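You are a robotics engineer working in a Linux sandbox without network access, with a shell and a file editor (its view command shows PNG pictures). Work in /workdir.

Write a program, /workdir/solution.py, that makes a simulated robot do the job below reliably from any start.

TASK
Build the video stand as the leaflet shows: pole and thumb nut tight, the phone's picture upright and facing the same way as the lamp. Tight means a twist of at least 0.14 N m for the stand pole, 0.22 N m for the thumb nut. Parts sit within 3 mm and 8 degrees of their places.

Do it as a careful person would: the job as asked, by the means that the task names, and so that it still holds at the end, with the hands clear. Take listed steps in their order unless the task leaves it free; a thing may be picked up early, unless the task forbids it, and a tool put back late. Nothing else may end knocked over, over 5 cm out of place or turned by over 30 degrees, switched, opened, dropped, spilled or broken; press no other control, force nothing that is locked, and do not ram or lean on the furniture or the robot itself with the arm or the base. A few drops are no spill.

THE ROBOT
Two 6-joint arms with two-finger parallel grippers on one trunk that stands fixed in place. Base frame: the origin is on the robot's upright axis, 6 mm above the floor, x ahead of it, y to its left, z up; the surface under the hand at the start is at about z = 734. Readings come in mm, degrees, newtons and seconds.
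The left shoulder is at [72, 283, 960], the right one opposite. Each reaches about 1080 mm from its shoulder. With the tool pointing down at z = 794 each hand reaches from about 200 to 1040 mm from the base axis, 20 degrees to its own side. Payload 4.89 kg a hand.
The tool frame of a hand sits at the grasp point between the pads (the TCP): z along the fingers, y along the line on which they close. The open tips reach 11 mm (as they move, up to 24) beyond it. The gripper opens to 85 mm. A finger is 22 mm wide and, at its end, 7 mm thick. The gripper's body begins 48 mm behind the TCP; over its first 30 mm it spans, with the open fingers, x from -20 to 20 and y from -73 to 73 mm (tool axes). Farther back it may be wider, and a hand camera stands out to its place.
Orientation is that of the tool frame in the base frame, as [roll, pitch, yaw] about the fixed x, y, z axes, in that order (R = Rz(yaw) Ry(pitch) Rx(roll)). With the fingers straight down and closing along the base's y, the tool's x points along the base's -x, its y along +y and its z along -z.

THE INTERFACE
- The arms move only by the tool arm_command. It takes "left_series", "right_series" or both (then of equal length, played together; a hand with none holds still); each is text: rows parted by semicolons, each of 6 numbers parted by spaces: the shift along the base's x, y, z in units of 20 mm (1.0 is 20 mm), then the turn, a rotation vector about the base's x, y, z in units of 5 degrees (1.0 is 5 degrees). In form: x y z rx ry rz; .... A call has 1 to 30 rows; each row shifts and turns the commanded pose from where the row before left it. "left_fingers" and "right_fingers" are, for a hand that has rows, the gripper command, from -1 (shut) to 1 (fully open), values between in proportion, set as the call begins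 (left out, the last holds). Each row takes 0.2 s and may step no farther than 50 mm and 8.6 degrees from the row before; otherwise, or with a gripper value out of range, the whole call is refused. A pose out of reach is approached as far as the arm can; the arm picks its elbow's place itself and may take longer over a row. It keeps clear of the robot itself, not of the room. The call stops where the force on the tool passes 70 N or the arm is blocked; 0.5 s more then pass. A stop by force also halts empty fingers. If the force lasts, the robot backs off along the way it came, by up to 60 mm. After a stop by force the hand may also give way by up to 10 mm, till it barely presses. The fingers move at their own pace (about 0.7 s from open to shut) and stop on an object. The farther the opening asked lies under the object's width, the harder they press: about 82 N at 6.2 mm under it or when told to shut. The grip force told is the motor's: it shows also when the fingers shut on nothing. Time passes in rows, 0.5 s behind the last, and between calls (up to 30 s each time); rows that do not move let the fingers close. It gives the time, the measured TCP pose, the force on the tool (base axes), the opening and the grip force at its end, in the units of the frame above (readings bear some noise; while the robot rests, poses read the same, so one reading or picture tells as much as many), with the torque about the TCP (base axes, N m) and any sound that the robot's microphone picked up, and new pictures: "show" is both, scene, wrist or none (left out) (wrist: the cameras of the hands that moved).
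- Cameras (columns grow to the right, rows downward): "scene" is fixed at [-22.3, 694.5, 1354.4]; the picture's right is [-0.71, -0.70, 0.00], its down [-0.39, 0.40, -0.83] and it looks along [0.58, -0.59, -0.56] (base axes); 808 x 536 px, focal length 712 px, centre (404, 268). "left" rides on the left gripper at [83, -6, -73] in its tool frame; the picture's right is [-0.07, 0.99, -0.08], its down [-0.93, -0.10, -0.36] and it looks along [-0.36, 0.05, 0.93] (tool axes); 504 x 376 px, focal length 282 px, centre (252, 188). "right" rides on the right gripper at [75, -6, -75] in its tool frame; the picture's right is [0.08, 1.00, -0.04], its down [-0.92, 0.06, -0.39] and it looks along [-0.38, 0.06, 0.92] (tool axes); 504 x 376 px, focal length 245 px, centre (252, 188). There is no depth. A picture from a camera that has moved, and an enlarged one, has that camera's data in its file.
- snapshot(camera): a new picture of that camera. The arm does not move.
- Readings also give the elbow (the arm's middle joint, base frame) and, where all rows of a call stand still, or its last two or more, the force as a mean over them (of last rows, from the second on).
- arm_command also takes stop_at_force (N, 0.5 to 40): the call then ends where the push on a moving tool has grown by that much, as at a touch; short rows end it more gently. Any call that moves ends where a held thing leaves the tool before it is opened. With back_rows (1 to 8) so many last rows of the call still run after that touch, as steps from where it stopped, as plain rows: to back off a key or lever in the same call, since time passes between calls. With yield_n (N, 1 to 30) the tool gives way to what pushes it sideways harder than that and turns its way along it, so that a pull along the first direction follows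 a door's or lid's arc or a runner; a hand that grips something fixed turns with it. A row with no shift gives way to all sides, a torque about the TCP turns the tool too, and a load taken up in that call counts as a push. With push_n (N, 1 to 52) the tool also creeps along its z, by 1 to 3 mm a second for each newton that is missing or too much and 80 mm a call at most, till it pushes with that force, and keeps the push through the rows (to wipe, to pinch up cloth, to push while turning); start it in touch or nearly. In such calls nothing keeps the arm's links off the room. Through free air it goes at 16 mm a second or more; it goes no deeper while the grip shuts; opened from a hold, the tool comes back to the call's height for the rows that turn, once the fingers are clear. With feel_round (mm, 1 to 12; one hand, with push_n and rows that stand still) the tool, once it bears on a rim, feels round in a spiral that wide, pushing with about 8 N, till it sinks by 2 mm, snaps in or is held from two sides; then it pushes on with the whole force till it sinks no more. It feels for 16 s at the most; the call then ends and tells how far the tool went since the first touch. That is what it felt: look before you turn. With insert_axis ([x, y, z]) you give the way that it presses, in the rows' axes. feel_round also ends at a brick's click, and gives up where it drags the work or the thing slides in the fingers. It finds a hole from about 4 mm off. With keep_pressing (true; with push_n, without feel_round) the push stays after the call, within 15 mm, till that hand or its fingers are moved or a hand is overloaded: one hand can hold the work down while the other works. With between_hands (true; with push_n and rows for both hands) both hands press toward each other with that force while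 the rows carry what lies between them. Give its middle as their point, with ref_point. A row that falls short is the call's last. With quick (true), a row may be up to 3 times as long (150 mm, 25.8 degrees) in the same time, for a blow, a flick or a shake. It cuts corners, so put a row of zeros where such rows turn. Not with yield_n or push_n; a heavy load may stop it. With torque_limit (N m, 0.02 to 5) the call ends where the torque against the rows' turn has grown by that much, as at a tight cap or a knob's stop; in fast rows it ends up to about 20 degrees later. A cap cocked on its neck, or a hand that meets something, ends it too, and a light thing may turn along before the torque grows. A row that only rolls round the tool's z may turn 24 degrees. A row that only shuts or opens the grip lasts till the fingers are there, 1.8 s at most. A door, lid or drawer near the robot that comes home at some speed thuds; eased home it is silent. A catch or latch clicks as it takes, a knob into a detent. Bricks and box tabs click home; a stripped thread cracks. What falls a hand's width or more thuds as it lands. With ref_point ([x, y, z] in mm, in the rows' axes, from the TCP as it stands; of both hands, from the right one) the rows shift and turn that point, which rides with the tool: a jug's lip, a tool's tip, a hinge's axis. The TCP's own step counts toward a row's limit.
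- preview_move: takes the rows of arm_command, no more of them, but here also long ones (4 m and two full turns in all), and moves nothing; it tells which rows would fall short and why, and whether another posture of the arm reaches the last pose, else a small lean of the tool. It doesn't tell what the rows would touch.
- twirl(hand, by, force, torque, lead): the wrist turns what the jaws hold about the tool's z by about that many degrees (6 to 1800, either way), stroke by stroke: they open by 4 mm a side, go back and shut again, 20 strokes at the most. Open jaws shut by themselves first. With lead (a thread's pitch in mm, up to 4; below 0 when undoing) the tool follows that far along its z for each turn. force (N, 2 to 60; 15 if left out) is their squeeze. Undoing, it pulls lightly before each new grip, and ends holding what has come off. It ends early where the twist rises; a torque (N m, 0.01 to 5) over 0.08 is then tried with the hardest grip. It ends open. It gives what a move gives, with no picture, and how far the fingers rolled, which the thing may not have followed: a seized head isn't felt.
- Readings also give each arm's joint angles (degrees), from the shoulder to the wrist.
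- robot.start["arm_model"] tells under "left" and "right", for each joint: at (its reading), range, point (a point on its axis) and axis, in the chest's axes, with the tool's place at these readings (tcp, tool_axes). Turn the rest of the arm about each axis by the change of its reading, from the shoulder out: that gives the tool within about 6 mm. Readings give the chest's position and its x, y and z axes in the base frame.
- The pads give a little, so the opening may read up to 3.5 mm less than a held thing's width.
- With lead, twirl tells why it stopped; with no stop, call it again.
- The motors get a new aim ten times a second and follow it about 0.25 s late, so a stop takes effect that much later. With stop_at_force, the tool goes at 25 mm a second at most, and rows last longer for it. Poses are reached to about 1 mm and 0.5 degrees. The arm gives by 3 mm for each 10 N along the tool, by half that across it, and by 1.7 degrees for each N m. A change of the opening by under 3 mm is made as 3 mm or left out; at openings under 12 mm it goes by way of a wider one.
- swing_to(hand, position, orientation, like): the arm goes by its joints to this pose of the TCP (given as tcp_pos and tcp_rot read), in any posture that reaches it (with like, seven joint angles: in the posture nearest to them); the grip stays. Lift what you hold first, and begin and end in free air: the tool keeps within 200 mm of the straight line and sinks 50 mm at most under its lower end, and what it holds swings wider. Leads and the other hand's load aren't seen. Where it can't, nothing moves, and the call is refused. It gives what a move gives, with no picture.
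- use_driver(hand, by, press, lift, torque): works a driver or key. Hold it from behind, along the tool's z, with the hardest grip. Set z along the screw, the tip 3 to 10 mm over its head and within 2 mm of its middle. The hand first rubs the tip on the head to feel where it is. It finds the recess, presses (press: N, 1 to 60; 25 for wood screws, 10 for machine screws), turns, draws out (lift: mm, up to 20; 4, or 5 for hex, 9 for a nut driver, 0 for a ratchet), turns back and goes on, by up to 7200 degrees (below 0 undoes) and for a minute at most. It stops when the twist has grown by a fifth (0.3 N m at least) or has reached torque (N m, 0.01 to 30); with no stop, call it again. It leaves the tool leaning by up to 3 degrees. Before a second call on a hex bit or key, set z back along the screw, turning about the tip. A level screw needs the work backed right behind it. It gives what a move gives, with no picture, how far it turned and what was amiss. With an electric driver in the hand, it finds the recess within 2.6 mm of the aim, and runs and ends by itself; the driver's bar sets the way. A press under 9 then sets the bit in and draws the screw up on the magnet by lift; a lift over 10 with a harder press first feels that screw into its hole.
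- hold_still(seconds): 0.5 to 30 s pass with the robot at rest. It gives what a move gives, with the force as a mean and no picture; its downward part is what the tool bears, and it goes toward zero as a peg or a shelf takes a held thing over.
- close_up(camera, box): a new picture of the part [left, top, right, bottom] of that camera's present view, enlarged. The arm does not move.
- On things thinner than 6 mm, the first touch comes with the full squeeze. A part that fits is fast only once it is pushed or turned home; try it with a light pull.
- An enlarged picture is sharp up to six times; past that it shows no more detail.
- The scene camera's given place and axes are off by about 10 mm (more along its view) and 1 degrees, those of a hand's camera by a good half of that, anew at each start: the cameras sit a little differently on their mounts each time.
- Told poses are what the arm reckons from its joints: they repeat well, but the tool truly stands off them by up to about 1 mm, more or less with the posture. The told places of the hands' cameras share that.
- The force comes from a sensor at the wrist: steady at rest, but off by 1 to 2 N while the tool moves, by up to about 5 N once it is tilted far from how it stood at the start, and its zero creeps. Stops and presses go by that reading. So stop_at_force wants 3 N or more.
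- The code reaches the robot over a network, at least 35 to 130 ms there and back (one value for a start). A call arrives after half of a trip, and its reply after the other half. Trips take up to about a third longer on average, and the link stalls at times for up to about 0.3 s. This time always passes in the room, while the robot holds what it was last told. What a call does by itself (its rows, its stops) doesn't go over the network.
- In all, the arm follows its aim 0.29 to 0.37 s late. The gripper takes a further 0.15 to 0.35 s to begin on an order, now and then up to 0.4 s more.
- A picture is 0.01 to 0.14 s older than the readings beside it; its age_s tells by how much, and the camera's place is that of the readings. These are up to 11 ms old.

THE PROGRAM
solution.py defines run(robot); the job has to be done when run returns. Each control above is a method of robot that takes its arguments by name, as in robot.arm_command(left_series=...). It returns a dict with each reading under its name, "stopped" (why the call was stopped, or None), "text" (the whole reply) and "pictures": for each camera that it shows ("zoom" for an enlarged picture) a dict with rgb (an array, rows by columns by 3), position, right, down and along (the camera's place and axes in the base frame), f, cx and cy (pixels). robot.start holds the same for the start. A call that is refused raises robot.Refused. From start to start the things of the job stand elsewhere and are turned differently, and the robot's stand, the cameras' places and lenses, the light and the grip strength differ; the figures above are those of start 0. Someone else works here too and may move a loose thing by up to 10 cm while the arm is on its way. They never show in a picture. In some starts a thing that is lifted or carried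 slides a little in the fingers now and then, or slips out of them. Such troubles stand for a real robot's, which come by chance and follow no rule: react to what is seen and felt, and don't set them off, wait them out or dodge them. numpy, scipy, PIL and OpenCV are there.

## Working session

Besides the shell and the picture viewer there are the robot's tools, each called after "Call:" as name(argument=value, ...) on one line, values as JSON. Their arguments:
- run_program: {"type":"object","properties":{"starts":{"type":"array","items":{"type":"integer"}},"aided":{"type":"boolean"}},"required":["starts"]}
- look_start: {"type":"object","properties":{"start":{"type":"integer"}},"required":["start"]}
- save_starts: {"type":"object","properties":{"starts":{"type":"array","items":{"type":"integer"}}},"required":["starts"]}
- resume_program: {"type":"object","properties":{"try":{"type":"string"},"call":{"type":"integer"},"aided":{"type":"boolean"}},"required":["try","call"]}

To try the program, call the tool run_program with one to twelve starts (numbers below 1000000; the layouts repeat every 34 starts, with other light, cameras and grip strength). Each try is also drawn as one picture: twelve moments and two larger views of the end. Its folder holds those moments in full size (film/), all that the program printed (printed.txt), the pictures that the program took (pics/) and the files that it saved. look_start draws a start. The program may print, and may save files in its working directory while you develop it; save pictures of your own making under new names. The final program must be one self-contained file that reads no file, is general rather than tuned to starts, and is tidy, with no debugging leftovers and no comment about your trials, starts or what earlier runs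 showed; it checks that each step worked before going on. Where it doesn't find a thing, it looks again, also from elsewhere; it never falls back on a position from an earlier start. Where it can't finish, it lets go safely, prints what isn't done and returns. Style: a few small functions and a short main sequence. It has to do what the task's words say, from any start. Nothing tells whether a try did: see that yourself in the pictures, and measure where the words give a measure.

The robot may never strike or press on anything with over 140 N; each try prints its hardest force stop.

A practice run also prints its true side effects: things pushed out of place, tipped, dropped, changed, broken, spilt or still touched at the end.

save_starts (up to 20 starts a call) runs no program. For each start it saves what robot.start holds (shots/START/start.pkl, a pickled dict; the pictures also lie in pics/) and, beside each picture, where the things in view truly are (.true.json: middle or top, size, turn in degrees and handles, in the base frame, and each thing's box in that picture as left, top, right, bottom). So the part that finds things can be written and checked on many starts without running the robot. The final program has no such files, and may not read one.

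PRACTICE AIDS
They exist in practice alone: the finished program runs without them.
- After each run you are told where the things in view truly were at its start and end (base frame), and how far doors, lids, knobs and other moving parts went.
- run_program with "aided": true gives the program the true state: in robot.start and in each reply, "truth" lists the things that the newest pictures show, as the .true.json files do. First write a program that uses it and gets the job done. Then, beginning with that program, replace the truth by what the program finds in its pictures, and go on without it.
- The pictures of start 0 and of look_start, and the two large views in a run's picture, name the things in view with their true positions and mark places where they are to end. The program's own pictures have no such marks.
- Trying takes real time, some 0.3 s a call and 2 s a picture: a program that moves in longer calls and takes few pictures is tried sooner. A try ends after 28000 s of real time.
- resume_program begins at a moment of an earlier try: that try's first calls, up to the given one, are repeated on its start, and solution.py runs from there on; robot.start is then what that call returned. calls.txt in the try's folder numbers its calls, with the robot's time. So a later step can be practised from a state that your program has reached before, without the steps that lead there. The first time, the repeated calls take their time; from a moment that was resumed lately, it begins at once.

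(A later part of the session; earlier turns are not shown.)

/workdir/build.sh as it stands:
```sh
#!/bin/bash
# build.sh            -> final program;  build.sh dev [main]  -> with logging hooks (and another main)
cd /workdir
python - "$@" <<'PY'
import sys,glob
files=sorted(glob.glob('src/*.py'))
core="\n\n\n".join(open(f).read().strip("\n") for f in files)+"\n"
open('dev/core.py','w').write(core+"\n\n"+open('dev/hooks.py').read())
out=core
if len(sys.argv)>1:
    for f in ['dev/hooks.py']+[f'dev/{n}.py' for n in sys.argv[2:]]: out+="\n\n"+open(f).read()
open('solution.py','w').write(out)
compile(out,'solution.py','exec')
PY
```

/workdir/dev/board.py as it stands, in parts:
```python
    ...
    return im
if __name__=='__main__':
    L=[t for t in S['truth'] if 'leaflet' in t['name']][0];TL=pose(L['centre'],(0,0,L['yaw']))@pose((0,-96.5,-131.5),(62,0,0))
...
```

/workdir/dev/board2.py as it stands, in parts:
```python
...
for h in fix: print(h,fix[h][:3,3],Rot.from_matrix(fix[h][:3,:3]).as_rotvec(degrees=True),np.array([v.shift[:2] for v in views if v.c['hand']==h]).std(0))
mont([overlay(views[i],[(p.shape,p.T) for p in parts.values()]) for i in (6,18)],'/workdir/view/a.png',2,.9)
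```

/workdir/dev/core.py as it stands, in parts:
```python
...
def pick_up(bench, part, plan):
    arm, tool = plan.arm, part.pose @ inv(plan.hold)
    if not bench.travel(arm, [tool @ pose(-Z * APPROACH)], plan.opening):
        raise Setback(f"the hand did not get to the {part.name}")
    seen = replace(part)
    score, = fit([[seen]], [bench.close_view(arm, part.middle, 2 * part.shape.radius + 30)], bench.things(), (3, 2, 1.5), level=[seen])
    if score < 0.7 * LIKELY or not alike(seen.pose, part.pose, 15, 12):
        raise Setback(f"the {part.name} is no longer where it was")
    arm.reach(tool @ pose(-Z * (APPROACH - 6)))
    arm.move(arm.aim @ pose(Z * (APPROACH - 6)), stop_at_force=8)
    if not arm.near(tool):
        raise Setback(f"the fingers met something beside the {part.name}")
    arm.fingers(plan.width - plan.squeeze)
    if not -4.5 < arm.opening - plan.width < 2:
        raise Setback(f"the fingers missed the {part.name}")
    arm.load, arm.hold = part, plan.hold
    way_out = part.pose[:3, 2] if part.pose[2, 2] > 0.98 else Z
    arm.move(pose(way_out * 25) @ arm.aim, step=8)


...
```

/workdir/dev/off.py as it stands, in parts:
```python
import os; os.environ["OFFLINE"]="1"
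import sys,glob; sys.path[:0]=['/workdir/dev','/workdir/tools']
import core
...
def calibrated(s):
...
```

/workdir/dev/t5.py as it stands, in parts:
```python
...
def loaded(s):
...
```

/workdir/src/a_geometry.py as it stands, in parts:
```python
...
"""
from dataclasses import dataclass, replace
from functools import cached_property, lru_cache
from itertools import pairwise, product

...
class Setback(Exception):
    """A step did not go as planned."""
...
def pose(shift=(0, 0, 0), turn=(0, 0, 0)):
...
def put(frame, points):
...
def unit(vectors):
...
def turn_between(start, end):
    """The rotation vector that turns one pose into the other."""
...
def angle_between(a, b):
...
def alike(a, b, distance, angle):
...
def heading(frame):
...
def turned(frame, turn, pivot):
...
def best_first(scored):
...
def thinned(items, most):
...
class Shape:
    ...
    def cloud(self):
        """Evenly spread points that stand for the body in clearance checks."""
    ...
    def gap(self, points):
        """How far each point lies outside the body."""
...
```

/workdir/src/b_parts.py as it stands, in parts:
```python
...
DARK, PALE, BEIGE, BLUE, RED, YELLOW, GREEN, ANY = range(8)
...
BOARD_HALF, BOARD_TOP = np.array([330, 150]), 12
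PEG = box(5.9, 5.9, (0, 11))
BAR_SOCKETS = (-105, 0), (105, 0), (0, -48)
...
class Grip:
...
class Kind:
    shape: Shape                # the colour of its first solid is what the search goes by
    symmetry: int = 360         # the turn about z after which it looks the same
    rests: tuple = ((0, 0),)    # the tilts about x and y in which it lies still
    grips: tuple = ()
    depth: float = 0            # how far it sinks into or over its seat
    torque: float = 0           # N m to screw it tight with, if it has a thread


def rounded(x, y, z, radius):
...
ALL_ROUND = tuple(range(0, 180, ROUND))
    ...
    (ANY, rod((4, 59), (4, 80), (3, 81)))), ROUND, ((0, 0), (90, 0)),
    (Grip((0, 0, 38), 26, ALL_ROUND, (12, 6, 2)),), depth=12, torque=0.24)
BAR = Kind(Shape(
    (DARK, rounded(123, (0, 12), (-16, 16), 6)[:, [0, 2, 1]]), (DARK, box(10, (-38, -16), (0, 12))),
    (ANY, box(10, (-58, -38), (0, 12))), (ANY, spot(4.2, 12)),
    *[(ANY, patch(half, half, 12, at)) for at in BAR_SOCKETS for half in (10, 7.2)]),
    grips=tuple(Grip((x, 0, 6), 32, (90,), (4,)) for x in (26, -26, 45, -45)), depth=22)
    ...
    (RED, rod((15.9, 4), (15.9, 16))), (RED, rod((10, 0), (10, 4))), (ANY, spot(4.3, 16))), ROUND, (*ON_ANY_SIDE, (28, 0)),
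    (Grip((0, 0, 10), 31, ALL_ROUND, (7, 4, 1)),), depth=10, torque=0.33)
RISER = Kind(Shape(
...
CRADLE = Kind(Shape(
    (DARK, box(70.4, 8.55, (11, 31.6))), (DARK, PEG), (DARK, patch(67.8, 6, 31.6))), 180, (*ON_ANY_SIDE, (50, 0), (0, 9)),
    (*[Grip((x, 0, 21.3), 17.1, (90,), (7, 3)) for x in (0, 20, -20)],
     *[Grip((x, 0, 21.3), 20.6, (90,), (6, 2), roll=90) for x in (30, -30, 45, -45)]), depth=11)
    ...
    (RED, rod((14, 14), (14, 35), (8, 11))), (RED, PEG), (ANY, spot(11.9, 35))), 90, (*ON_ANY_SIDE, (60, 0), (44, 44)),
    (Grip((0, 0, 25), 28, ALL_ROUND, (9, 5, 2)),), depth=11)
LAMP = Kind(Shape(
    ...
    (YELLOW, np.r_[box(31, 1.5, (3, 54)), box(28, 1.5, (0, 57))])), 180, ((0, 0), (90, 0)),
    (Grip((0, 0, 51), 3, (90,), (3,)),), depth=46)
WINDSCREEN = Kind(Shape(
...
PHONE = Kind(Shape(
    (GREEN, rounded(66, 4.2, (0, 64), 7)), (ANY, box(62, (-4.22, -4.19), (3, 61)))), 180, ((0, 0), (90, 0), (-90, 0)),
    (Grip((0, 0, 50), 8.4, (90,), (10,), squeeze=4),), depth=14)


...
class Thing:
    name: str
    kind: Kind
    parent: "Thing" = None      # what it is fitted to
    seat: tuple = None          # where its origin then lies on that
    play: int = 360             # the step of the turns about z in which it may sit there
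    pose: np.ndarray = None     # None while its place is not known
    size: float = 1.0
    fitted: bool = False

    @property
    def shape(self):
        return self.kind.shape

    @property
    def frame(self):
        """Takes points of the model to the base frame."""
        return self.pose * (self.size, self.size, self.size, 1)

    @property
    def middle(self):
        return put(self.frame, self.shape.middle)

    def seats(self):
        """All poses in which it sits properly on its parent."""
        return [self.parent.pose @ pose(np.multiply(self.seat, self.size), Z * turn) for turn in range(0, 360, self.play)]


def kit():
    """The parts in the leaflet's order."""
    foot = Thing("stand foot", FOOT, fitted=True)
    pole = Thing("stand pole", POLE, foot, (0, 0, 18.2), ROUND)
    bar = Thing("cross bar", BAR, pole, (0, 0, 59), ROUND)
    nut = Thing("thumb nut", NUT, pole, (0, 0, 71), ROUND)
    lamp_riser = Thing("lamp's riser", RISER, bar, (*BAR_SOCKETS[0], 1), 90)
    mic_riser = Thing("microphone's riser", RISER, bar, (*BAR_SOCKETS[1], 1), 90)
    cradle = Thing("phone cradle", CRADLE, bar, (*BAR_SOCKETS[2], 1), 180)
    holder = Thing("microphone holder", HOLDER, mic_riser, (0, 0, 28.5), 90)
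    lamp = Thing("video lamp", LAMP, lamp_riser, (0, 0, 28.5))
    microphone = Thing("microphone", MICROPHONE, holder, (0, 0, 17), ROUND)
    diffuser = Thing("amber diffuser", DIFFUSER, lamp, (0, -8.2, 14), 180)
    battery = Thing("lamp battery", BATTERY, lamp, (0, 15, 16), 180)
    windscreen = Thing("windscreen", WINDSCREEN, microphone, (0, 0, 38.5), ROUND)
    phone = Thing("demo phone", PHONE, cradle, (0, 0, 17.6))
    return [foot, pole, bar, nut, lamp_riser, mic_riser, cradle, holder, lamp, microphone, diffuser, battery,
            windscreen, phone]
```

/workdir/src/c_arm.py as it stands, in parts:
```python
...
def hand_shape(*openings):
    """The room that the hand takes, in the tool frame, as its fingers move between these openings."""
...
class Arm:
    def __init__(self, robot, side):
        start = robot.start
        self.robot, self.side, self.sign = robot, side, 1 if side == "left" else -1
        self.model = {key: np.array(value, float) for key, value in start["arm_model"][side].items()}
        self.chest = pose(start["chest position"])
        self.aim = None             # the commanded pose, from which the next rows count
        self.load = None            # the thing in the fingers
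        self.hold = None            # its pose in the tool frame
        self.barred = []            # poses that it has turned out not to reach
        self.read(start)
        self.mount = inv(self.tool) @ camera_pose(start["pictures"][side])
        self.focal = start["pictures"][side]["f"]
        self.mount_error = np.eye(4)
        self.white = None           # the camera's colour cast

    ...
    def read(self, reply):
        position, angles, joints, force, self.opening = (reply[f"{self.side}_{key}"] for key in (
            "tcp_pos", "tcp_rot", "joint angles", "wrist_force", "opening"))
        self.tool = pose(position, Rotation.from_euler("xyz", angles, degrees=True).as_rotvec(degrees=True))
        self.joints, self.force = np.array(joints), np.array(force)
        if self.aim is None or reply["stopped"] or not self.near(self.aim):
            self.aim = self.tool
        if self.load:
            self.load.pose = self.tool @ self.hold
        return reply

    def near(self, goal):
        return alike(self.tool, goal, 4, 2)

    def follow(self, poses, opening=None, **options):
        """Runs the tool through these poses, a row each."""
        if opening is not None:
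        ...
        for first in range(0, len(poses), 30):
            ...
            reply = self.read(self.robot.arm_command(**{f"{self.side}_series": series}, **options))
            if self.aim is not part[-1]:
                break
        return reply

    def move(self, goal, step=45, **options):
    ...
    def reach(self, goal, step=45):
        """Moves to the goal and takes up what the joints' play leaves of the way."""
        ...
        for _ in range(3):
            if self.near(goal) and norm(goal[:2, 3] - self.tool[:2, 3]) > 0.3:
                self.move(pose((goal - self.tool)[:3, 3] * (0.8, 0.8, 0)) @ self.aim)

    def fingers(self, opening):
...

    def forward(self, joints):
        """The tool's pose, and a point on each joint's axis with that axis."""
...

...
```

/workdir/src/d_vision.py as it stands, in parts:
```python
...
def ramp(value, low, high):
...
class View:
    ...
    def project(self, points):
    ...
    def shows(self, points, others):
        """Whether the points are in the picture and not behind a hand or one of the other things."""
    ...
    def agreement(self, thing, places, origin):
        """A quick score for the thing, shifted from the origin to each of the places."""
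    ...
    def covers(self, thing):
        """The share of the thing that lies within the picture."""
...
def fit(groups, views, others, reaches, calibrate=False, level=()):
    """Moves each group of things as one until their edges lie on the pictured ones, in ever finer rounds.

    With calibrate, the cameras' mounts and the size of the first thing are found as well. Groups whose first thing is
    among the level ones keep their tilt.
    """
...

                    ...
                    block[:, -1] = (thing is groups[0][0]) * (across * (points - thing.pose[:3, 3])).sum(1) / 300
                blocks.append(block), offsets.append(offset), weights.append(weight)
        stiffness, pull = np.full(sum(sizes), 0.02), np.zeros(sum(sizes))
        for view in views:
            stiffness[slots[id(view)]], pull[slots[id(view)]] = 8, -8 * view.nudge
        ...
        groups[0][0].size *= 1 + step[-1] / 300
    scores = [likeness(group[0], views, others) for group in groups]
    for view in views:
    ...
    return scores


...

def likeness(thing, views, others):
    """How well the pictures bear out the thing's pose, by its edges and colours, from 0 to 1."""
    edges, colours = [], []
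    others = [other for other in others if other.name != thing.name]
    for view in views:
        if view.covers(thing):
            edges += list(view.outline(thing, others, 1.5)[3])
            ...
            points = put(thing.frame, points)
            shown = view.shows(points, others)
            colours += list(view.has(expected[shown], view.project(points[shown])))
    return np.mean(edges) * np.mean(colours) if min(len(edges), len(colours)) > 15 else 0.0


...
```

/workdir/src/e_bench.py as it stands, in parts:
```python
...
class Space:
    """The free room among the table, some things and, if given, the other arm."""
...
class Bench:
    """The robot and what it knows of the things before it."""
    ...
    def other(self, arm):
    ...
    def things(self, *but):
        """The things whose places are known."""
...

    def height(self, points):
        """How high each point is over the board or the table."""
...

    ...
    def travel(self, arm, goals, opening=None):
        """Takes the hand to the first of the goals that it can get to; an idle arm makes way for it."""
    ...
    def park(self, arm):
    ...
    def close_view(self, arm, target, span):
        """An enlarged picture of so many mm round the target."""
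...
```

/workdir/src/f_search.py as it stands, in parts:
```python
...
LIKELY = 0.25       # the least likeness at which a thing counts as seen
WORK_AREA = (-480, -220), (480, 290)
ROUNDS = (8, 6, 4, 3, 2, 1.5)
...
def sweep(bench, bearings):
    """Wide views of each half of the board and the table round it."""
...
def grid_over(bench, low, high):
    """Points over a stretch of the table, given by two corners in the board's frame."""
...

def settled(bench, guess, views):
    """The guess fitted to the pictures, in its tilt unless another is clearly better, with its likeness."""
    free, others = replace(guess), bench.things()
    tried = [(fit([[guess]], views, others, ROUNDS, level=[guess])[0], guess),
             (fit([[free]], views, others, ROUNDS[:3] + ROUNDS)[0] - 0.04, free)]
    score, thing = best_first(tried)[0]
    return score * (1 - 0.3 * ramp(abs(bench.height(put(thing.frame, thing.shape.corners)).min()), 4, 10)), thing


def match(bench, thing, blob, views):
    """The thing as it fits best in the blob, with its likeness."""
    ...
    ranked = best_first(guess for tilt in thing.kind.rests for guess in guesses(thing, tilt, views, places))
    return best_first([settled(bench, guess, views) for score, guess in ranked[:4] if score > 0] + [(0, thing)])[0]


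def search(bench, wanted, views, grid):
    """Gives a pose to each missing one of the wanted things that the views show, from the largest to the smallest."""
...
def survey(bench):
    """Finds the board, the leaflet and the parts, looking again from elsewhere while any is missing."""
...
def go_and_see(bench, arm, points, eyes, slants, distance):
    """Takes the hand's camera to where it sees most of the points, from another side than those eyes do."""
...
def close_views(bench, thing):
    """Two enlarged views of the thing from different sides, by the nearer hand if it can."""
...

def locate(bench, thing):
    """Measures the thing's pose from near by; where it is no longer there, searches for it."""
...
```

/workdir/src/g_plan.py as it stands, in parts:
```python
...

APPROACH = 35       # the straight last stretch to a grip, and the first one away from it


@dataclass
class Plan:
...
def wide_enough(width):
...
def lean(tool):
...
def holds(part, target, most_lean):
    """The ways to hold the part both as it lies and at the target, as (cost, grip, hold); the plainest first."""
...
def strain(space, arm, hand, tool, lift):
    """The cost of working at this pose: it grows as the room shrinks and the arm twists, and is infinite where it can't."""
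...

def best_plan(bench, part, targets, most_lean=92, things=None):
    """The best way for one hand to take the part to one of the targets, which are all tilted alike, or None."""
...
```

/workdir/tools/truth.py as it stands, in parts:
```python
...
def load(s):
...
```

```bash
cd /workdir && python - <<'EOF'
def sub(p,*pairs):
    s=open(p).read()
    for a,b in pairs:
        assert a in s,(p,a); s=s.replace(a,b)
    open(p,'w').write(s)
open('tools/ed.py','w').write('''def sub(p,*pairs):
    s=open(p).read()
    for a,b in pairs:
        assert a in s,(p,a); s=s.replace(a,b)
    open(p,'w').write(s)
def between(p,a,b,new):
    s=open(p).read(); i=s.index(a); j=s.index(b,i) if b else len(s)
    open(p,'w').write(s[:i]+new+s[j:])
''')
sub('src/b_parts.py',
("    torque: float = 0           # N m to screw it tight with, if it has a thread\n",
 "    torque: float = 0           # N m to screw it tight with, if it has a thread\n    twins: tuple = ()           # turns about its middle after which it looks much the same\n"),
("depth=12, torque=0.24)","depth=10, torque=0.26)"),
("depth=10, torque=0.33)","depth=10, torque=0.36, twins=(X * 180,))"),
("(Grip((0, 0, 25), 28, ALL_ROUND, (9, 5, 2)),), depth=11)","(Grip((0, 0, 25), 28, ALL_ROUND, (9, 5, 2)),), depth=11, twins=(Z * 22, Z * 45, Z * 68))"),
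("(Grip((0, 0, 51), 3, (90,), (3,)),), depth=46)","(Grip((0, 0, 51), 3, (90,), (3,)), Grip((0, 0, 16), 62, (0,), (0.5,))), depth=44)"),
("180, ((0, 0), (90, 0), (-90, 0)),\n    (Grip((0, 0, 50), 8.4, (90,), (10,), squeeze=4),), depth=14)",
 "180, ((0, 0), (90, 0), (-90, 0)),\n    (Grip((0, 0, 50), 8.4, (90,), (10,), squeeze=5), *[Grip((x, 0, 32), 64, (90,), (2.5,), roll=90) for x in (40, -40)]),\n    depth=14)"),
("(0, -8.2, 14), 180)","(0, -8.3, 16), 180)"),
)
sub('src/c_arm.py',
("        self.hold = None            # its pose in the tool frame\n","        self.hold = None            # its pose in the tool frame\n        self.grip = 0               # the opening at which the fingers met it\n"),
("""        if self.load:
            self.load.pose = self.tool @ self.hold
        return reply
""","""        if self.load:
            self.load.pose = self.tool @ self.hold
            if self.opening < self.grip - 2.2:
                lost, self.load = self.load, None
                raise Setback(f"the {lost.name} slipped out of the fingers")
        return reply
"""),
("""            if self.aim is not part[-1]:
                break
        return reply
""","""            if self.aim is not part[-1] or "push_n" in options:
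                self.aim = self.tool
                break
        return reply["stopped"]
"""),
('''"""Runs the tool through these poses, a row each."""''','''"""Runs the tool through these poses, a row each; tells why it was stopped, if it was."""'''),
("""            if self.near(goal) and norm(goal[:2, 3] - self.tool[:2, 3]) > 0.3:
                self.move(pose((goal - self.tool)[:3, 3] * (0.8, 0.8, 0)) @ self.aim)
""","""            left = (goal - self.tool)[:3, 3]
            if alike(self.tool, goal, 10, 3) and norm(left * (1, 1, 0.3)) > 0.35:
                self.move(pose(0.8 * left) @ self.aim)
"""),
("""    def forward(self, joints):""","""    def take(self, part, hold):
        self.load, self.hold, self.grip = part, hold, self.opening

    def forward(self, joints):"""),
("""    @property
    def bodies(self):""","""    @property
    def roll(self):
        \"\"\"The wrist's angle, counted about the tool's z.\"\"\"
        return self.joints[6] * np.sign(self.model["axis"][6] @ self.model["tool_axes"][2])

    @property
    def bodies(self):"""),
)
sub('src/d_vision.py',
("blocks.append(block), offsets.append(offset), weights.append(weight)","blocks.append(block)\n                offsets.append(offset)\n                weights.append(weight * (1 if thing is group[0] else 0.15))"),
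("""    With calibrate, the cameras' mounts and the size of the first thing are found as well. Groups whose first thing is
    among the level ones keep their tilt.""","""    The first thing of a group counts most; if it is among the level ones, the group keeps its tilt. With calibrate,
    the cameras' mounts and the size of the very first thing are found as well. Gives each group's likeness."""),
("scores = [likeness(group[0], views, others) for group in groups]","scores = [likeness(group, views, others) for group in groups]"),
('''def likeness(thing, views, others):
    """How well the pictures bear out the thing's pose, by its edges and colours, from 0 to 1."""
    edges, colours = [], []
    others = [other for other in others if other.name != thing.name]
    for view in views:
''','''def likeness(group, views, others):
    """How well the pictures bear out the poses of these things, by their edges and colours, from 0 to 1."""
    edges, colours = [], []
    for thing, view in product(group, views):
'''),
("            shown = view.shows(points, others)\n            colours","            shown = view.shows(points, [other for other in others if other.name != thing.name])\n            colours"),
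)
sub('src/a_geometry.py',("from itertools import pairwise, product","from itertools import islice, pairwise, product"))
sub('src/e_bench.py',
("""    def height(self, points):""","""    def stand(self, first):
        \"\"\"All that is built so far, beginning with this part of it.\"\"\"
        return [first] + [part for part in self.parts if part.fitted and part is not first]

    def height(self, points):"""))
import sys; sys.path.insert(0,'tools')
from ed import between
between('src/f_search.py','def settled','def match','''def settled(bench, guess, views):
    """The guess fitted to the pictures, in its tilt unless another is clearly better, with its likeness."""
    free, others = replace(guess), bench.things()
    return best_first([(fit([[guess]], views, others, ROUNDS, level=[guess])[0], guess),
                       (fit([[free]], views, others, ROUNDS[:3] + ROUNDS)[0] - 0.04, free)])[0]


''')
sub('src/f_search.py',
("""    return best_first([settled(bench, guess, views) for score, guess in ranked[:4] if score > 0] + [(0, thing)])[0]
""","""    fitted = [settled(bench, guess, views) for score, guess in ranked[:4] if score > 0]

    def afloat(guess):
        return ramp(abs(bench.height(put(guess.frame, guess.shape.corners)).min()), 4, 10)
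    return best_first([(score * (1 - 0.3 * afloat(guess)), guess) for score, guess in fitted] + [(0, thing)])[0]
"""))
between('src/f_search.py','def locate',None,'''def flipped(thing, turn):
    return replace(thing, pose=turned(thing.pose, thing.pose[:3, :3] @ turn, thing.middle))


def phone_marks(bench, phone, views):
    """How well the corners of the phone's faces agree with its pose, from -1 to 1.

    Its picture has a warm sky over dark hills, and its green back has the lenses in one upper corner.
    """
    votes = []
    for view, x, y, z in product(views, (-LENS[0], LENS[0]), (-4.3, 4.3), (64 - LENS[1], LENS[1])):
        point = put(phone.frame, np.array([[x, y, z]]))
        if unit(view.eye - point[0]) @ phone.pose[:3, 1] * np.sign(y) > 0.25 and view.shows(point, bench.things(bench.parts[-1]))[0]:
            column, row = view.project(point)[0].round().astype(int)
            red, _, blue = view.blurred(0.8)[row, column] + 4.0
            warm, green = red > 1.4 * blue, view.colours[GREEN, row, column] > 0.5
            top = z == LENS[1]
            votes.append(1 if (warm, green) == (y < 0 and top, y > 0 and not (top and x == LENS[0])) else -1)
    return np.mean(votes) if votes else 0


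def sight(bench, thing):
    """Measures the thing's pose from near by and gives the views; where it isn't there, its place is forgotten."""
    views = close_views(bench, thing)
    score, best = best_first(settled(bench, flipped(thing, turn), views) for turn in (0 * Z, *thing.kind.twins))[0]
    if thing.kind is PHONE:
        best = max((flipped(best, axis * 180) for axis in (0 * Z, Z, X, Y)), key=lambda way: phone_marks(bench, way, views))
    thing.pose = best.pose if score > LIKELY else None
    return views


def locate(bench, thing):
    """Sights the thing; where it is no longer in its place, searches for it from ever new sides."""
    for attempt in range(4):
        if thing.pose is None:
            search(bench, [thing], sweep(bench, np.array([0, 100, -100]) + 30 * attempt), grid_over(bench, *WORK_AREA))
        if thing.pose is not None:
            views = sight(bench, thing)
            if thing.pose is not None:
                return views
    raise Setback(f"the {thing.name} is nowhere to be seen")


def locate_stand(bench):
    """Measures where the stand is by now, and how its bar is turned."""
    foot, _, bar, *_ = bench.parts
    before = foot.pose
    locate(bench, foot)
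    shift, foot.pose = pose((foot.pose - before)[:3, 3]), before
    for part in bench.stand(foot):
        part.pose = shift @ part.pose
    if bar.fitted:
        views, axle = close_views(bench, bar), bar.pose[:3, 3]
        spin = max(range(-60, 61, 2), key=lambda spin: sum(
            view.agreement(replace(bar, pose=turned(bar.pose, Z * spin, axle)), axle[None], axle) for view in views))
        for part in bench.stand(bar):
            part.pose = turned(part.pose, Z * spin, axle)
        fit([bench.stand(bar)], views, bench.things(), ROUNDS, level=[bar])
''')
between('src/g_plan.py','def best_plan',None,'''def plans(bench, part, targets, most_lean, start=None):
    """The ways for one hand to take the part from the start to one of the targets, all tilted alike; the best first."""
    space, found, known = Space(bench, bench.things(part)), [], {}
    part = part if start is None else replace(part, pose=start)

    def cost_at(arm, width, tool):
        key = arm.side, width, tuple((tool * (30, 30, 30, 1)).round().ravel())
        if key not in known:
            known[key] = strain(space, arm, hand_shape(round(width), wide_enough(width)), tool, part.kind.depth + 15)
        return known[key]
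    for plain, grip, hold in holds(part, targets[0], most_lean):
        while found and found[0].cost <= plain:
            yield found.pop(0)
        width = grip.width * part.size
        if hand_shape(round(width) + 4).gap(put(hold, part.shape.cloud * part.size)).min() < 0:
            continue
        for arm, target in product(bench.arms, targets):
            cost = plain + cost_at(arm, width, part.pose @ inv(hold))
            if cost < np.inf:
                cost += cost_at(arm, width, target @ inv(hold))
            if cost < np.inf:
                found.append(Plan(arm, hold, target, width, grip.squeeze, cost + norm(turn_between(part.pose, target)) / 900))
        found.sort(key=lambda plan: plan.cost)
    yield from found


def direct_plan(bench, part, seats, start=None):
    """The best way to take the part straight to a seat, or None; what has a thread is held along its axis."""
    return next(plans(bench, part, seats, 3 if part.kind.torque else 50, start), None)


def free_places(bench, part, attitude):
    """Poses for the part, tilted as given, at a few roomy places on the board."""
    places = put(bench.board.frame, np.mgrid[-280:281:20, -100:101:20, BOARD_TOP:BOARD_TOP + 1].reshape(3, -1).T)
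    room = KDTree(Space(bench, bench.things()).points[:, :2]).query(places[:, :2])[0] - part.shape.radius
    worth = room.clip(max=50) - norm(places[:, :2] - (540, part.middle[1] / 2), axis=1) / 12
    chosen = []
    for place in places[np.argsort(-worth)]:
        if len(chosen) < 3 and all(norm(place - other) > 80 for other in chosen):
            chosen.append(place)
    corners = put(attitude, part.shape.corners * part.size)
    underside = np.r_[corners[:, :2].mean(0), corners[:, 2].min()]
    return [pose(place, Z * turn) @ pose(-underside) @ attitude for place in chosen for turn in range(0, 360, 45)]


def staging_plan(bench, part, seats, attitude):
    """A way to set the part down, tilted as given, where it can then be taken straight to a seat, or None."""
    ways = islice(plans(bench, part, free_places(bench, part, attitude), 70), 60)
    firsts = {id(plan.target): plan for plan in reversed(list(ways))}
    return next((plan for plan in sorted(firsts.values(), key=lambda plan: plan.cost)[:6]
                 if direct_plan(bench, part, seats, plan.target)), None)


def share_part(first, second):
    """Whether two hands can hold the part together, and either can come or go meanwhile."""
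    a, b = (hand_shape(round(plan.width), plan.opening) for plan in (first, second))
    between = first.hold @ inv(second.hold)
    return first.arm is not second.arm and between[2, 2] < 0.3 and all(
        a.gap(put(pose(Z * leaving) @ between @ pose(-Z * coming), b.cloud)).min() > 4
        for leaving, coming in [(0, 0), (APPROACH, 0), (0, APPROACH)])


def relay_plans(bench, part, seats):
    """A way for one hand to hold the part out, and one for the other to take it from there to a seat, or None."""
    takings = islice(plans(bench, part, [part.pose], 50), 40)
    leavings = [plan for seat in seats[:2] for plan in islice(plans(bench, part, [seat], 3 if part.kind.torque else 20, seat), 20)]
    space = Space(bench, bench.things(part))
    for first, second in sorted(product(takings, leavings), key=lambda pair: pair[0].cost + pair[1].cost):
        if share_part(first, second):
            a, b = first.hold[2, :3], second.hold[2, :3]
            even = Rotation.align_vectors([Y * first.arm.sign, -Z], [b - a, a + b + 1e-3])[0].as_rotvec(degrees=True)
            for roll in 0, -25, 25:
                meeting = pose(MEETING, Y * roll) @ pose(turn=even) @ pose(-part.shape.middle)
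                if all(strain(space, plan.arm, hand_shape(plan.opening), meeting @ inv(plan.hold), 0) < 6 for plan in (first, second)):
                    return replace(first, target=meeting), second
    return None


def roomiest(bench, bar):
    """The bar's seats that leave the most room over the loose parts, with its front towards the robot if it may be."""
    loose = [KDTree(put(thing.frame, thing.shape.cloud)[:, :2]) for thing in bench.things(bench.board, bar) if not thing.fitted]
    outline = np.r_[bar.shape.cloud, CRADLE.shape.cloud + (*BAR_SOCKETS[2], 0)][::9] * bar.size

    def crowding(seat):
        gaps = np.array([tree.query(put(seat, outline)[:, :2])[0].min() for tree in loose])
        return (ramp(gaps, 60, 0) ** 2).sum() + norm(turn_between(seat, bench.board.pose)) / 300
    return sorted(bar.seats(), key=crowding)[:2]
''')
sub('src/g_plan.py',("APPROACH = 35       # the straight last stretch to a grip, and the first one away from it\n","APPROACH = 35       # the straight last stretch to a grip, and the first one away from it\nMEETING = 500, 0, 1060      # where one hand passes a part to the other\n"))
EOF
cat > src/h_handle.py <<'EOF'
# ---------------------------------------------------------------- handling the parts

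HOVER = 14          # how far over its seat's rim a part is measured
TOUCH = 4           # the force at which a lowered part counts as resting
LEAD = 1.2          # how far the threads sink in one turn
STROKE = -90, 150   # the wrist's angles between which it screws


def let_go(arm, distance=APPROACH):
    arm.load = None
    arm.fingers(wide_enough(arm.opening))
    arm.move(arm.aim @ pose(-Z * distance), step=10)


def grasp(bench, part, plan):
    arm, tool = plan.arm, part.pose @ inv(plan.hold)
    if not bench.travel(arm, [tool @ pose(-Z * APPROACH)], plan.opening):
        raise Setback(f"the hand did not get to the {part.name}")
    seen, view = replace(part), bench.close_view(arm, part.middle, 2 * part.shape.radius + 30)
    score, = fit([[seen]], [view], bench.things(), (3, 2, 1.5), level=[seen])
    if score < 0.7 * LIKELY or norm(view.project(seen.middle) - view.project(part.middle)) * view.grain > 4:
        raise Setback(f"the {part.name} is no longer where it was")
    arm.reach(tool @ pose(-Z * (APPROACH - 6)))
    arm.move(arm.aim @ pose(Z * (APPROACH - 6)), stop_at_force=8)
    if not arm.near(tool):
        arm.move(tool @ pose(-Z * APPROACH))
        raise Setback(f"the fingers met something beside the {part.name}")
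    arm.fingers(plan.width - plan.squeeze)
    if not max(plan.width - 4.5, 1) < arm.opening < plan.width + 2:
        let_go(arm)
        raise Setback(f"the fingers missed the {part.name}")
    arm.take(part, plan.hold)


def pick_up(bench, part, plan):
    grasp(bench, part, plan)
    way_out = part.pose[:3, 2] if part.pose[2, 2] > 0.98 else Z
    plan.arm.move(pose(way_out * max(25, part.kind.depth + 8)) @ plan.arm.aim, step=8)


def carry(bench, arm, target):
    if not bench.travel(arm, [target @ inv(arm.hold)]):
        raise Setback(f"the hand did not get the {arm.load.name} to its place")


def hover(bench, arm, target, depth, eyes=()):
    """Brings the held part over the target, and the other hand's camera to a side from which those eyes don't look."""
    part = arm.load
    carry(bench, arm, pose(Z * (depth + HOVER)) @ target)
    low = part.shape.cloud[(part.shape.cloud[:, 2] < 11) & (np.abs(part.shape.cloud[:, 0]) < 40)]
    go_and_see(bench, bench.other(arm), put(part.frame, thinned(low, 60)), [arm.eye, *eyes], (68, 55), 270)


def measure(bench, arm, *groups):
    """Measures how the part sits in the hand, and the groups of things under it, with both hands' cameras."""
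    part, seen = arm.load, replace(arm.load)
    views = [bench.close_view(each, part.pose[:3, 3] - 6 * Z, 1.2 * part.shape.radius + 65) for each in bench.arms]
    scores = fit([[seen], *groups], views, bench.things(), ROUNDS[1:] + (1, 1), level=bench.parts)
    if min(scores) < 0.7 * LIKELY:
        raise Setback(f"the {part.name} and its place don't look as they should")
    part.pose, arm.hold = seen.pose, inv(arm.tool) @ seen.pose


def lower(arm, target, depth):
    """Lowers the held part straight onto the target; gives how far above that it came to rest."""
    arm.reach(pose(Z * (depth + 4)) @ target @ inv(arm.hold))
    arm.move(pose(-Z * (depth + 7)) @ arm.aim, step=1.5, stop_at_force=TOUCH)
    return (arm.load.pose - target)[2, 3]


def set_down(bench, arm, target):
    hover(bench, arm, target, 10)
    with suppress(Setback):
        measure(bench, arm)
    lower(arm, target, 10)
    let_go(arm)


def hand_over(bench, part, first, second):
    pick_up(bench, part, first)
    carry(bench, first.arm, first.target)
    bench.travel(second.arm, [part.pose @ inv(second.hold) @ pose(-Z * 2 * APPROACH)], second.opening)
    measure(bench, first.arm)
    grasp(bench, part, second)
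    let_go(first.arm, 2 * APPROACH)


def twist(arm, step, **options):
    """Turns the held part clockwise about its axis to the end of the stroke; tells whether the twist stopped it."""
    start, axle = arm.aim, arm.load.pose[:3, 3]
    angles = np.arange(step, max(STROKE[1] - arm.roll, 10), step)[:30]
    return arm.follow([pose(-Z * LEAD * angle / 360) @ turned(start, -Z * angle, axle) for angle in angles], **options)


def thread_catches(bench, arm):
    """Starts the thread, and tries it with a light pull."""
    bench.park(bench.other(arm))
    twist(arm, 8, push_n=6, torque_limit=0.15)
    arm.move(pose(Z * 0.5) @ arm.aim)
    return arm.move(pose(Z * 4) @ arm.aim, step=0.5, stop_at_force=3)


def take_new_grip(arm, plan, seat):
    part, arm.load = arm.load, None
    arm.fingers(plan.opening)
    arm.follow([arm.aim @ pose(turn=Z * angle) for angle in np.linspace(0, STROKE[0] - arm.roll, 13)])
    part.pose = pose((*seat[:2, 3], max(part.pose[2, 3], seat[2, 3])), Z * heading(arm.aim @ plan.hold))
    arm.reach(part.pose @ inv(plan.hold))
    arm.fingers(0)
    arm.take(part, plan.hold)


def screw_tight(arm, plan, seat):
    """Runs the part down its thread, then turns it slowly to its torque, pressing so that the foot stays put."""
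    part = arm.load
    for _ in range(12):
        take_new_grip(arm, plan, seat)
        if twist(arm, 8, torque_limit=0.08):
            take_new_grip(arm, plan, seat)
            if twist(arm, 2, push_n=22, torque_limit=part.kind.torque):
                return
    raise Setback(f"the {part.name} did not get tight")


def insert(bench, arm, plan):
    """Puts the held part into its seat; where it lands on the rim, measures again and tries a little to the sides."""
    part, depth = arm.load, arm.load.kind.depth
    on_parent = inv(part.parent.pose) @ plan.target
    for nudge in 0 * X, 0 * X, 1.3 * X, -1.3 * X, 1.3 * Y, -1.3 * Y:
        hover(bench, arm, part.parent.pose @ on_parent, depth)
        measure(bench, arm, bench.stand(part.parent))
        seat = part.parent.pose @ on_parent
        short = lower(arm, seat @ pose(nudge), depth)
        if not part.kind.torque and short < 2.5:
            return
        if part.kind.torque and short < depth - 1.5 and thread_catches(bench, arm):
            return screw_tight(arm, plan, seat @ pose(nudge))
        arm.move(pose(Z * (depth + HOVER - short)) @ arm.aim, step=8)
    raise Setback(f"the {part.name} did not go in")


def sits(bench, part, views=None):
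    """Whether the views, or else those of the hands as they stand, show the part in a seat; if so, it is fitted."""
    views = views or [bench.close_view(arm, part.middle, 2 * part.shape.radius + 40) for arm in bench.arms]
    score, _ = fit([[part], bench.stand(part.parent)], views, bench.things(), ROUNDS[2:] + (1,), level=[part.parent])
    seat = min(part.seats(), key=lambda seat: norm(turn_between(seat, part.pose)))
    if score > 0.7 * LIKELY and alike(part.pose, seat, 2.5, 30) and angle_between(part.pose[:3, 2], Z) < 6:
        part.pose, part.fitted = seat, True
    return part.fitted
EOF
cat > src/i_main.py <<'EOF'
# ---------------------------------------------------------------- the job

def rearrange(bench, part, seats):
    """Lays the part down so that it can be taken better; if it can't be taken at all, moves its nearest neighbour."""
    attitudes = [np.eye(4)] + [pose(turn=X * 90)] * (part.pose[2, 2] < -0.5)
    plan = next(filter(None, (staging_plan(bench, part, seats, attitude) for attitude in attitudes)), None)
    loose = [thing for thing in bench.parts if not thing.fitted and thing.pose is not None]
    for thing in sorted(loose, key=lambda thing: thing.shape.gap(put(inv(thing.frame), part.middle[None]))[0] + (thing is not part) * 99)[:3]:
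        if thing is not part:
            locate(bench, thing)
        plan = plan or next(plans(bench, thing, free_places(bench, thing, thing.pose), 70), None)
        if plan:
            pick_up(bench, thing, plan)
            return set_down(bench, plan.arm, plan.target)
    raise Setback(f"no grip on the {part.name} is within reach")


def fetch(bench, part):
    """Gets the part into a hand so that it can be fitted, and gives that plan; or only lays it better and gives None."""
    seats = roomiest(bench, part) if part.kind is BAR else part.seats()
    if plan := direct_plan(bench, part, seats):
        pick_up(bench, part, plan)
        return plan
    if (part.kind.symmetry > 90 or part.pose[2, 2] < -0.5) and (relay := relay_plans(bench, part, seats)):
        hand_over(bench, part, *relay)
        return relay[1]
    return rearrange(bench, part, seats)


def put_aside(bench):
    """Lays down what the hands still hold, in the way that suits their grip best."""
    for arm in filter(lambda arm: arm.busy, bench.arms):
        part, space = arm.load, Space(bench, bench.things(arm.load))
        targets = [target for tilt in part.kind.rests for target in free_places(bench, part, pose(turn=(*tilt, 0)))]
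        set_down(bench, arm, min(targets, key=lambda target: lean(target @ inv(arm.hold)) / 10 + strain(
            space, arm, arm.hand, target @ inv(arm.hold), 25)))


def fit_part(bench, part):
    """One try at fitting the part."""
    views = locate(bench, part)
    if not part.kind.torque and norm(part.pose[:3, 3] - part.seats()[0][:3, 3]) < 6 and sits(bench, part, views):
        return
    if plan := fetch(bench, part):
        insert(bench, plan.arm, plan)
        let_go(plan.arm)
        if part.kind.torque:
            part.pose, part.fitted = part.seats()[0], True
            locate_stand(bench)
        elif not sits(bench, part):
            raise Setback(f"the {part.name} doesn't sit in its place")


def install(bench, part):
    for _ in range(8):
        try:
            fit_part(bench, part)
        except Setback as setback:
            print(f"Trying again: {setback}.")
            with suppress(Setback):
                put_aside(bench)
                locate_stand(bench)
        if part.fitted:
            return print(f"The {part.name} is fitted.")
    raise Setback(f"the {part.name} could not be fitted")


def run(robot):
    bench = Bench(robot)
    try:
        survey(bench)
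        locate_stand(bench)
        for part in bench.parts[1:]:
            install(bench, part)
        print("The video stand is built.")
    except (Setback, robot.Refused) as trouble:
        print(f"Stopped: {trouble}. Not fitted:", ", ".join(part.name for part in bench.parts if not part.fitted))
        with suppress(Setback):
            put_aside(bench)
    for arm in 2 * bench.arms:
        bench.park(arm)
EOF
python - <<'EOF'
import sys; sys.path.insert(0,'/workdir/tools')
from ed import *
sub('/workdir/src/a_geometry.py',("from dataclasses","from contextlib import suppress\nfrom dataclasses"))
sub('/workdir/src/c_arm.py',("""    @property
    def roll(self):""","""    @property
    def eye(self):
        return (self.tool @ self.mount)[:3, 3]

    @property
    def roll(self):"""))
sub('/workdir/src/b_parts.py',("PEG = box","LENS = 53, 53    # x and z of a lens on the phone's back\nPEG = box"))
EOF
./build.sh && cat > dev/t6.py <<'EOF'
from t5 import *
# rectify the phone's faces
out=[]
for s in (10,0,16):
    b,views,truth=loaded(s); ph=b.parts[-1]
    xs,zs=np.meshgrid(np.arange(-70,70,.25),np.arange(68,-4,-.25))
    for y in (-4.2,4.2):
        v=max(views,key=lambda v:v.covers(ph)*unit(v.eye-ph.middle)@ph.pose[:3,1]*np.sign(y)/norm(v.eye-ph.middle))
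        px=v.project(put(ph.frame,np.dstack([xs,0*xs+y,zs]))).astype(np.float32)
        im=cv2.remap(v.image,px,None,cv2.INTER_CUBIC)[...,::-1].copy()
        for x in range(-60,61,10):
            for z in range(0,61,10): cv2.circle(im,(int((x+70)*4),int((68-z)*4)),1,(255,255,255),-1)
        out.append(im)
cv2.imwrite('/workdir/view/a.png',np.vstack([np.hstack(out[i:i+2]) for i in (0,2,4)]))
EOF
cd dev && python t6.py
```

```text
(no output)
```

View /workdir/view/a.png

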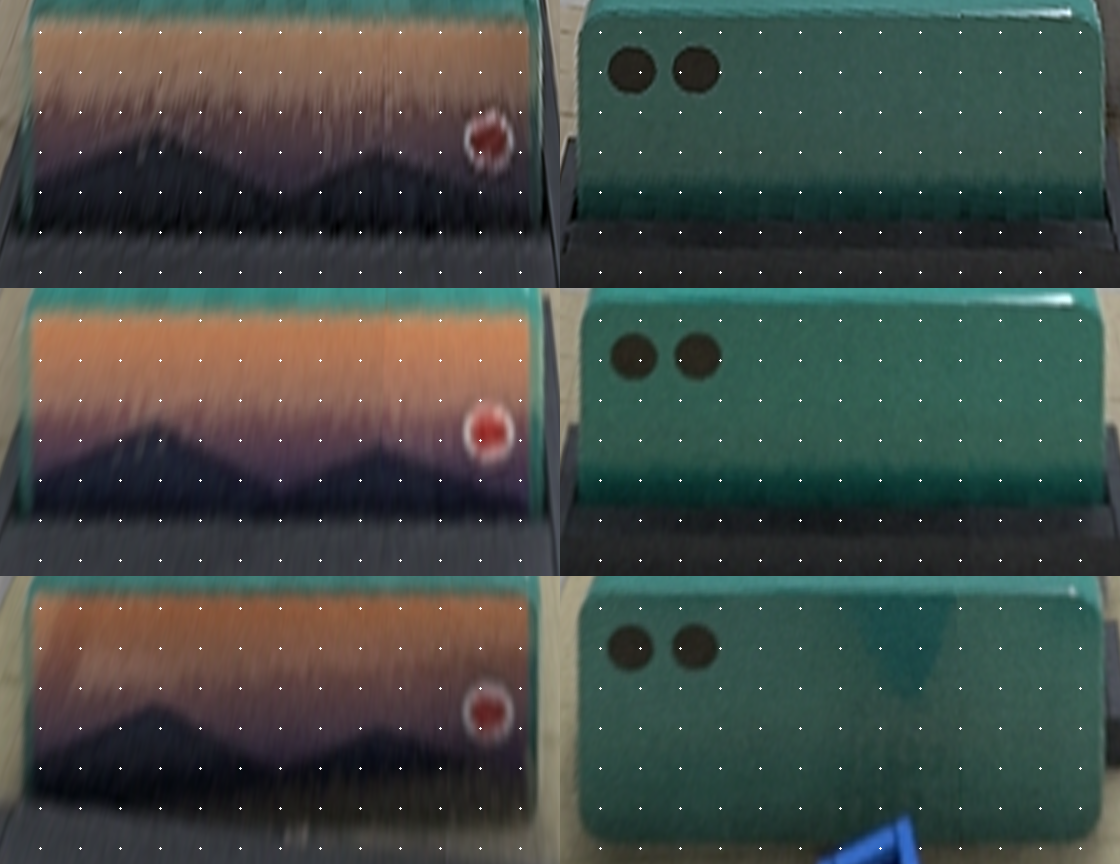

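```bash
cd /workdir && python - <<'EOF'
import sys; sys.path.insert(0,'/workdir/tools')
from ed import *
sub('src/b_parts.py',("LENS = 53, 53    # x and z of a lens on the phone's back\n",""))
between('src/f_search.py','def phone_marks','def sight','''def phone_marks(bench, phone, views):
    """The share of spots on the phone's faces that bear out its pose.

    Its picture has a warm sky over dark hills, and its green back has two lenses in an upper corner.
    """
    votes = []
    for view, x, y, z in product(views, (-52, -36, 36, 52), (-4.3, 4.3), (13.6, 50.4)):
        point, front, top = put(phone.frame, np.array([[x, y, z]])), y < 0, z > 32
        facing = unit(view.eye - point[0]) @ phone.pose[:3, 1] * np.sign(y) > 0.2
        if facing and view.shows(point, bench.things(bench.parts[-1]))[0]:
            column, row = view.project(point)[0].round().astype(int)
            red, green, _ = view.blurred(0.8)[row, column] + 20.0
            votes.append((view.colours[GREEN, row, column] < 0.5) == (front or (top and x < 0)))
            votes += [(red > 1.12 * green) == top] * front
    return sum(votes) / (len(votes) + 1)


''')
EOF
./build.sh && cat > dev/t5.py <<'EOF'
from off import *
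def loaded(s):
    b,views,truth=calibrated(s)
    for t,p in zip([b.leaflet]+b.parts,pickle.load(open(f'/workdir/dev/rec/rec{s}.pkl','rb'))[1]): t.pose=p
    return b,views,truth
def say(part,p): return '%s%.1f %.0f/%.0f'%(p.arm.side[0],p.cost,lean(part.pose@inv(p.hold)),lean(p.target@inv(p.hold)))
def dry(b):
    def pick(bench,part,plan): print(say(part,plan),end=' '); plan.arm.load=part
    def down(bench,arm,target): print('DOWN',arm.load.name[-6:],end=' '); arm.load.pose=target; arm.load=None
    def over(bench,part,a,c): print('RELAY',say(part,a),say(replace(part,pose=a.target),c),end=' ')
    core.pick_up,core.set_down,core.hand_over,core.locate=pick,down,over,lambda *a:None
    for part in b.parts[1:]:
        if part.pose is None: continue
        t0=time.time(); print(part.name[-6:],end=' '); p=None
        try:
            for i in range(4):
                p=fetch(b,part)
                if p: break
        except Setback as e: print('FAIL',end=' ')
        for a in b.arms: a.load=None
        if part.kind is BAR: print('turn %.0f'%turn_between(b.board.pose,p.target)[2],end=' ')
        print('%.0fs'%(time.time()-t0) if time.time()-t0>3 else '',end='; ')
        part.pose=p.target if p else part.seats()[0]; part.fitted=True
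    print(flush=True)
if __name__=='__main__':
  for s in [int(a) for a in sys.argv[1:]]:
    b,views,truth=loaded(s); print(s,end=': '); dry(b)
EOF
cd dev && export OMP_NUM_THREADS=1 OPENBLAS_NUM_THREADS=1 && (python t5.py 0 1 2 3 4 8 > /tmp/a.txt 2>&1 & python t5.py 9 10 16 21 24 33 > /tmp/b.txt 2>&1; wait; cat /tmp/a.txt /tmp/b.txt)
```

```text
0: d pole Traceback (most recent call last):
  File "/workdir/dev/t5.py", line 27, in <module>
    b,views,truth=loaded(s); print(s,end=': '); dry(b)
                                                ~~~^^^
  File "/workdir/dev/t5.py", line 17, in dry
    p=fetch(b,part)
  File "/workdir/dev/core.py", line 1424, in fetch
    return rearrange(bench, part, seats)
  File "/workdir/dev/core.py", line 1402, in rearrange
    attitudes = [np.eye(4)] + [pose(turn=X * 90)] * (part.pose[2, 2] < -0.5)
                              ~~~~~~~~~~~~~~~~~~~~^~~~~~~~~~~~~~~~~~~~~~~~~~
TypeError: can't multiply sequence by non-int of type 'numpy.bool'
9: d pole Traceback (most recent call last):
  File "/workdir/dev/t5.py", line 27, in <module>
    b,views,truth=loaded(s); print(s,end=': '); dry(b)
                                                ~~~^^^
  File "/workdir/dev/t5.py", line 17, in dry
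    p=fetch(b,part)
  File "/workdir/dev/core.py", line 1424, in fetch
    return rearrange(bench, part, seats)
  File "/workdir/dev/core.py", line 1402, in rearrange
    attitudes = [np.eye(4)] + [pose(turn=X * 90)] * (part.pose[2, 2] < -0.5)
                              ~~~~~~~~~~~~~~~~~~~~^~~~~~~~~~~~~~~~~~~~~~~~~~
TypeError: can't multiply sequence by non-int of type 'numpy.bool'
```

```bash
cd /workdir && python - <<'EOF'
import sys; sys.path.insert(0,'/workdir/tools')
from ed import *
sub('src/i_main.py',("attitudes = [np.eye(4)] + [pose(turn=X * 90)] * (part.pose[2, 2] < -0.5)","attitudes = [pose(turn=X * 90) if part.pose[2, 2] < -0.8 else np.eye(4)]"))
EOF
./build.sh; cd dev && export OMP_NUM_THREADS=1 OPENBLAS_NUM_THREADS=1 && (python t5.py 0 1 2 3 4 8 > /tmp/a.txt 2>&1 & python t5.py 9 10 16 21 24 33 > /tmp/b.txt 2>&1; wait; cat /tmp/a.txt /tmp/b.txt)
```

```text
0: d pole r9.1 45/45 DOWN d pole l0.2 0/0 ; ss bar l1.2 0/0 turn 7 ; mb nut r3.6 0/0 ;  riser l2.5 15/15 ;  riser r1.0 0/0 ; cradle l2.6 0/0 ; holder l1.5 0/0 ; o lamp RELAY l17.9 3/45 r2.1 45/0 ; ophone r0.3 0/0 ; ffuser l3.0 3/0 ; attery l3.9 15/15 ; screen r1.4 0/0 ;  phone r0.9 0/0 ; 
1: d pole l8.2 30/60 DOWN d pole l0.4 0/0 ; ss bar l1.6 0/0 turn -29 ; mb nut l2.3 0/0 ;  riser r1.1 0/0 ;  riser l1.4 0/0 ; cradle l2.9 0/0 ; holder r6.5 41/30 ; o lamp r2.0 16/15 ; ophone r0.0 0/0 ; ffuser r2.9 3/0 DOWN ffuser l2.7 0/0 ; attery r4.2 15/15 ; screen r1.1 0/0 ;  phone r0.3 0/0 ; 
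2: d pole l8.3 30/60 DOWN d pole l0.2 0/0 4s; ss bar l1.6 0/0 turn -47 ; mb nut l2.0 0/0 ;  riser l1.5 0/0 DOWN  riser l7.8 45/45 ;  riser r0.9 0/0 ; cradle l2.7 0/0 ; holder r1.2 0/0 ; o lamp l1.5 19/19 DOWN o lamp RELAY r1.9 4/67 l0.7 68/0 ; ophone r0.1 0/0 ; ffuser r2.9 3/0 ; attery r4.2 15/15 ; screen r0.9 0/0 ;  phone r0.7 0/0 ; 
3: d pole l9.0 43/60 DOWN d pole l0.4 0/0 4s; ss bar r0.8 0/0 turn -66 ; mb nut r2.0 0/0 ;  riser l1.0 0/0 ;  riser r0.7 0/0 ; cradle l2.8 0/0 ; holder r1.1 0/0 ; o lamp RELAY l0.2 3/45 r0.9 45/0 ; ophone r0.0 0/0 ; ffuser r2.7 3/0 ; attery r4.0 15/15 ; screen r0.8 0/0 ;  phone r0.4 0/0 ; 
4: d pole l11.2 33/60 DOWN d pole l0.2 0/0 ; ss bar l1.2 0/0 turn -28 ; mb nut l2.0 0/0 ;  riser l1.8 0/0 DOWN  riser l8.2 45/45 ;  riser r1.9 0/0 ; cradle l3.3 0/0 ; holder l1.5 0/0 ; o lamp l0.9 0/0 ; ophone r0.1 0/0 ; ffuser l4.7 3/0 ; attery l4.1 15/15 ; screen r1.3 0/0 ;  phone r0.5 0/0 ; 
8: d pole l0.1 0/0 DOWN d pole l9.9 33/60 DOWN d pole l0.5 0/0 3s; ss bar r1.4 0/0 turn 14 ; mb nut l4.2 14/15 DOWN mb nut l2.2 0/0 9s;  riser l1.0 0/0 ;  riser r1.3 0/0 ; cradle l2.5 0/0 ; holder r1.2 0/0 ; o lamp l0.4 0/0 ; ophone r0.0 0/0 ; ffuser r2.7 3/0 ; attery r3.8 15/15 ; screen r0.9 0/0 ;  phone r0.2 0/0 ; 
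9: d pole l17.4 33/60 DOWN d pole l0.2 0/0 ; ss bar r1.2 0/0 turn 57 ; mb nut l3.2 0/0 ;  riser r1.2 0/0 ;  riser r1.2 0/0 ; cradle l3.3 0/0 ; holder r1.2 0/0 ; o lamp l1.5 21/0 ; ophone r0.1 0/0 ; ffuser r2.7 0/0 ; attery r4.3 15/15 ; screen r0.9 0/0 ;  phone r0.5 0/0 ; 
10: d pole l9.2 30/60 DOWN d pole l0.4 0/0 3s; ss bar r1.6 0/0 turn 8 ; mb nut l2.6 0/0 ;  riser r3.2 15/15 ;  riser r0.8 0/0 ; cradle l3.5 0/0 ; holder r1.6 0/0 ; o lamp l0.6 0/0 ; ophone r7.6 45/45 ; ffuser r3.0 3/0 ; attery r4.2 15/15 ; screen r1.0 0/0 ;  phone r0.3 0/0 ; 
16: d pole l7.5 45/45 DOWN d pole l0.2 0/0 ; ss bar l1.0 0/0 turn -36 ; mb nut l3.0 0/0 ;  riser l7.4 45/45 ;  riser r2.1 0/0 ; cradle RELAY l1.7 0/45 r4.1 45/0 ; holder r1.2 0/0 ; o lamp l1.8 25/0 ; ophone r0.1 0/0 ; ffuser r2.9 4/0 ; attery l4.4 0/0 ; screen r0.9 0/0 ;  phone r0.5 0/0 ; 
21: d pole l7.8 30/60 DOWN d pole l0.1 0/0 ; ss bar l1.0 0/0 turn -41 ; mb nut l4.0 23/0 ;  riser l0.8 0/0 ;  riser r0.9 0/0 ; cradle RELAY r11.7 38/45 l4.1 45/0 ; holder r1.5 0/0 ; o lamp l0.1 0/0 ; ophone r0.4 0/0 ; ffuser l3.0 3/0 ; attery r4.8 15/15 ; screen r1.0 0/0 ;  phone r0.8 0/0 ; 
24: d pole l7.6 45/45 DOWN d pole l0.3 0/0 3s; ss bar r1.3 0/0 turn 42 ; mb nut l2.1 0/0 ;  riser r1.4 0/0 ;  riser l1.3 0/0 ; cradle r3.6 0/0 ; holder r9.4 30/60 DOWN holder r1.3 0/0 5s; o lamp l0.2 0/0 ; ophone r1.4 0/0 ; ffuser r2.8 0/0 ; attery r4.4 15/15 ; screen r0.9 0/0 ;  phone r0.5 0/0 ; 
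33: d pole l7.8 45/45 DOWN d pole l0.0 0/0 ; ss bar l0.9 0/0 turn -26 ; mb nut l2.0 0/0 ;  riser l0.7 0/0 ;  riser r1.0 0/0 ; cradle l2.2 0/0 ; holder r1.8 0/0 ; o lamp l0.4 0/0 ; ophone r0.3 0/0 ; ffuser l3.3 6/0 ; screen l2.1 26/0 ;  phone r0.7 0/0 ; 
```

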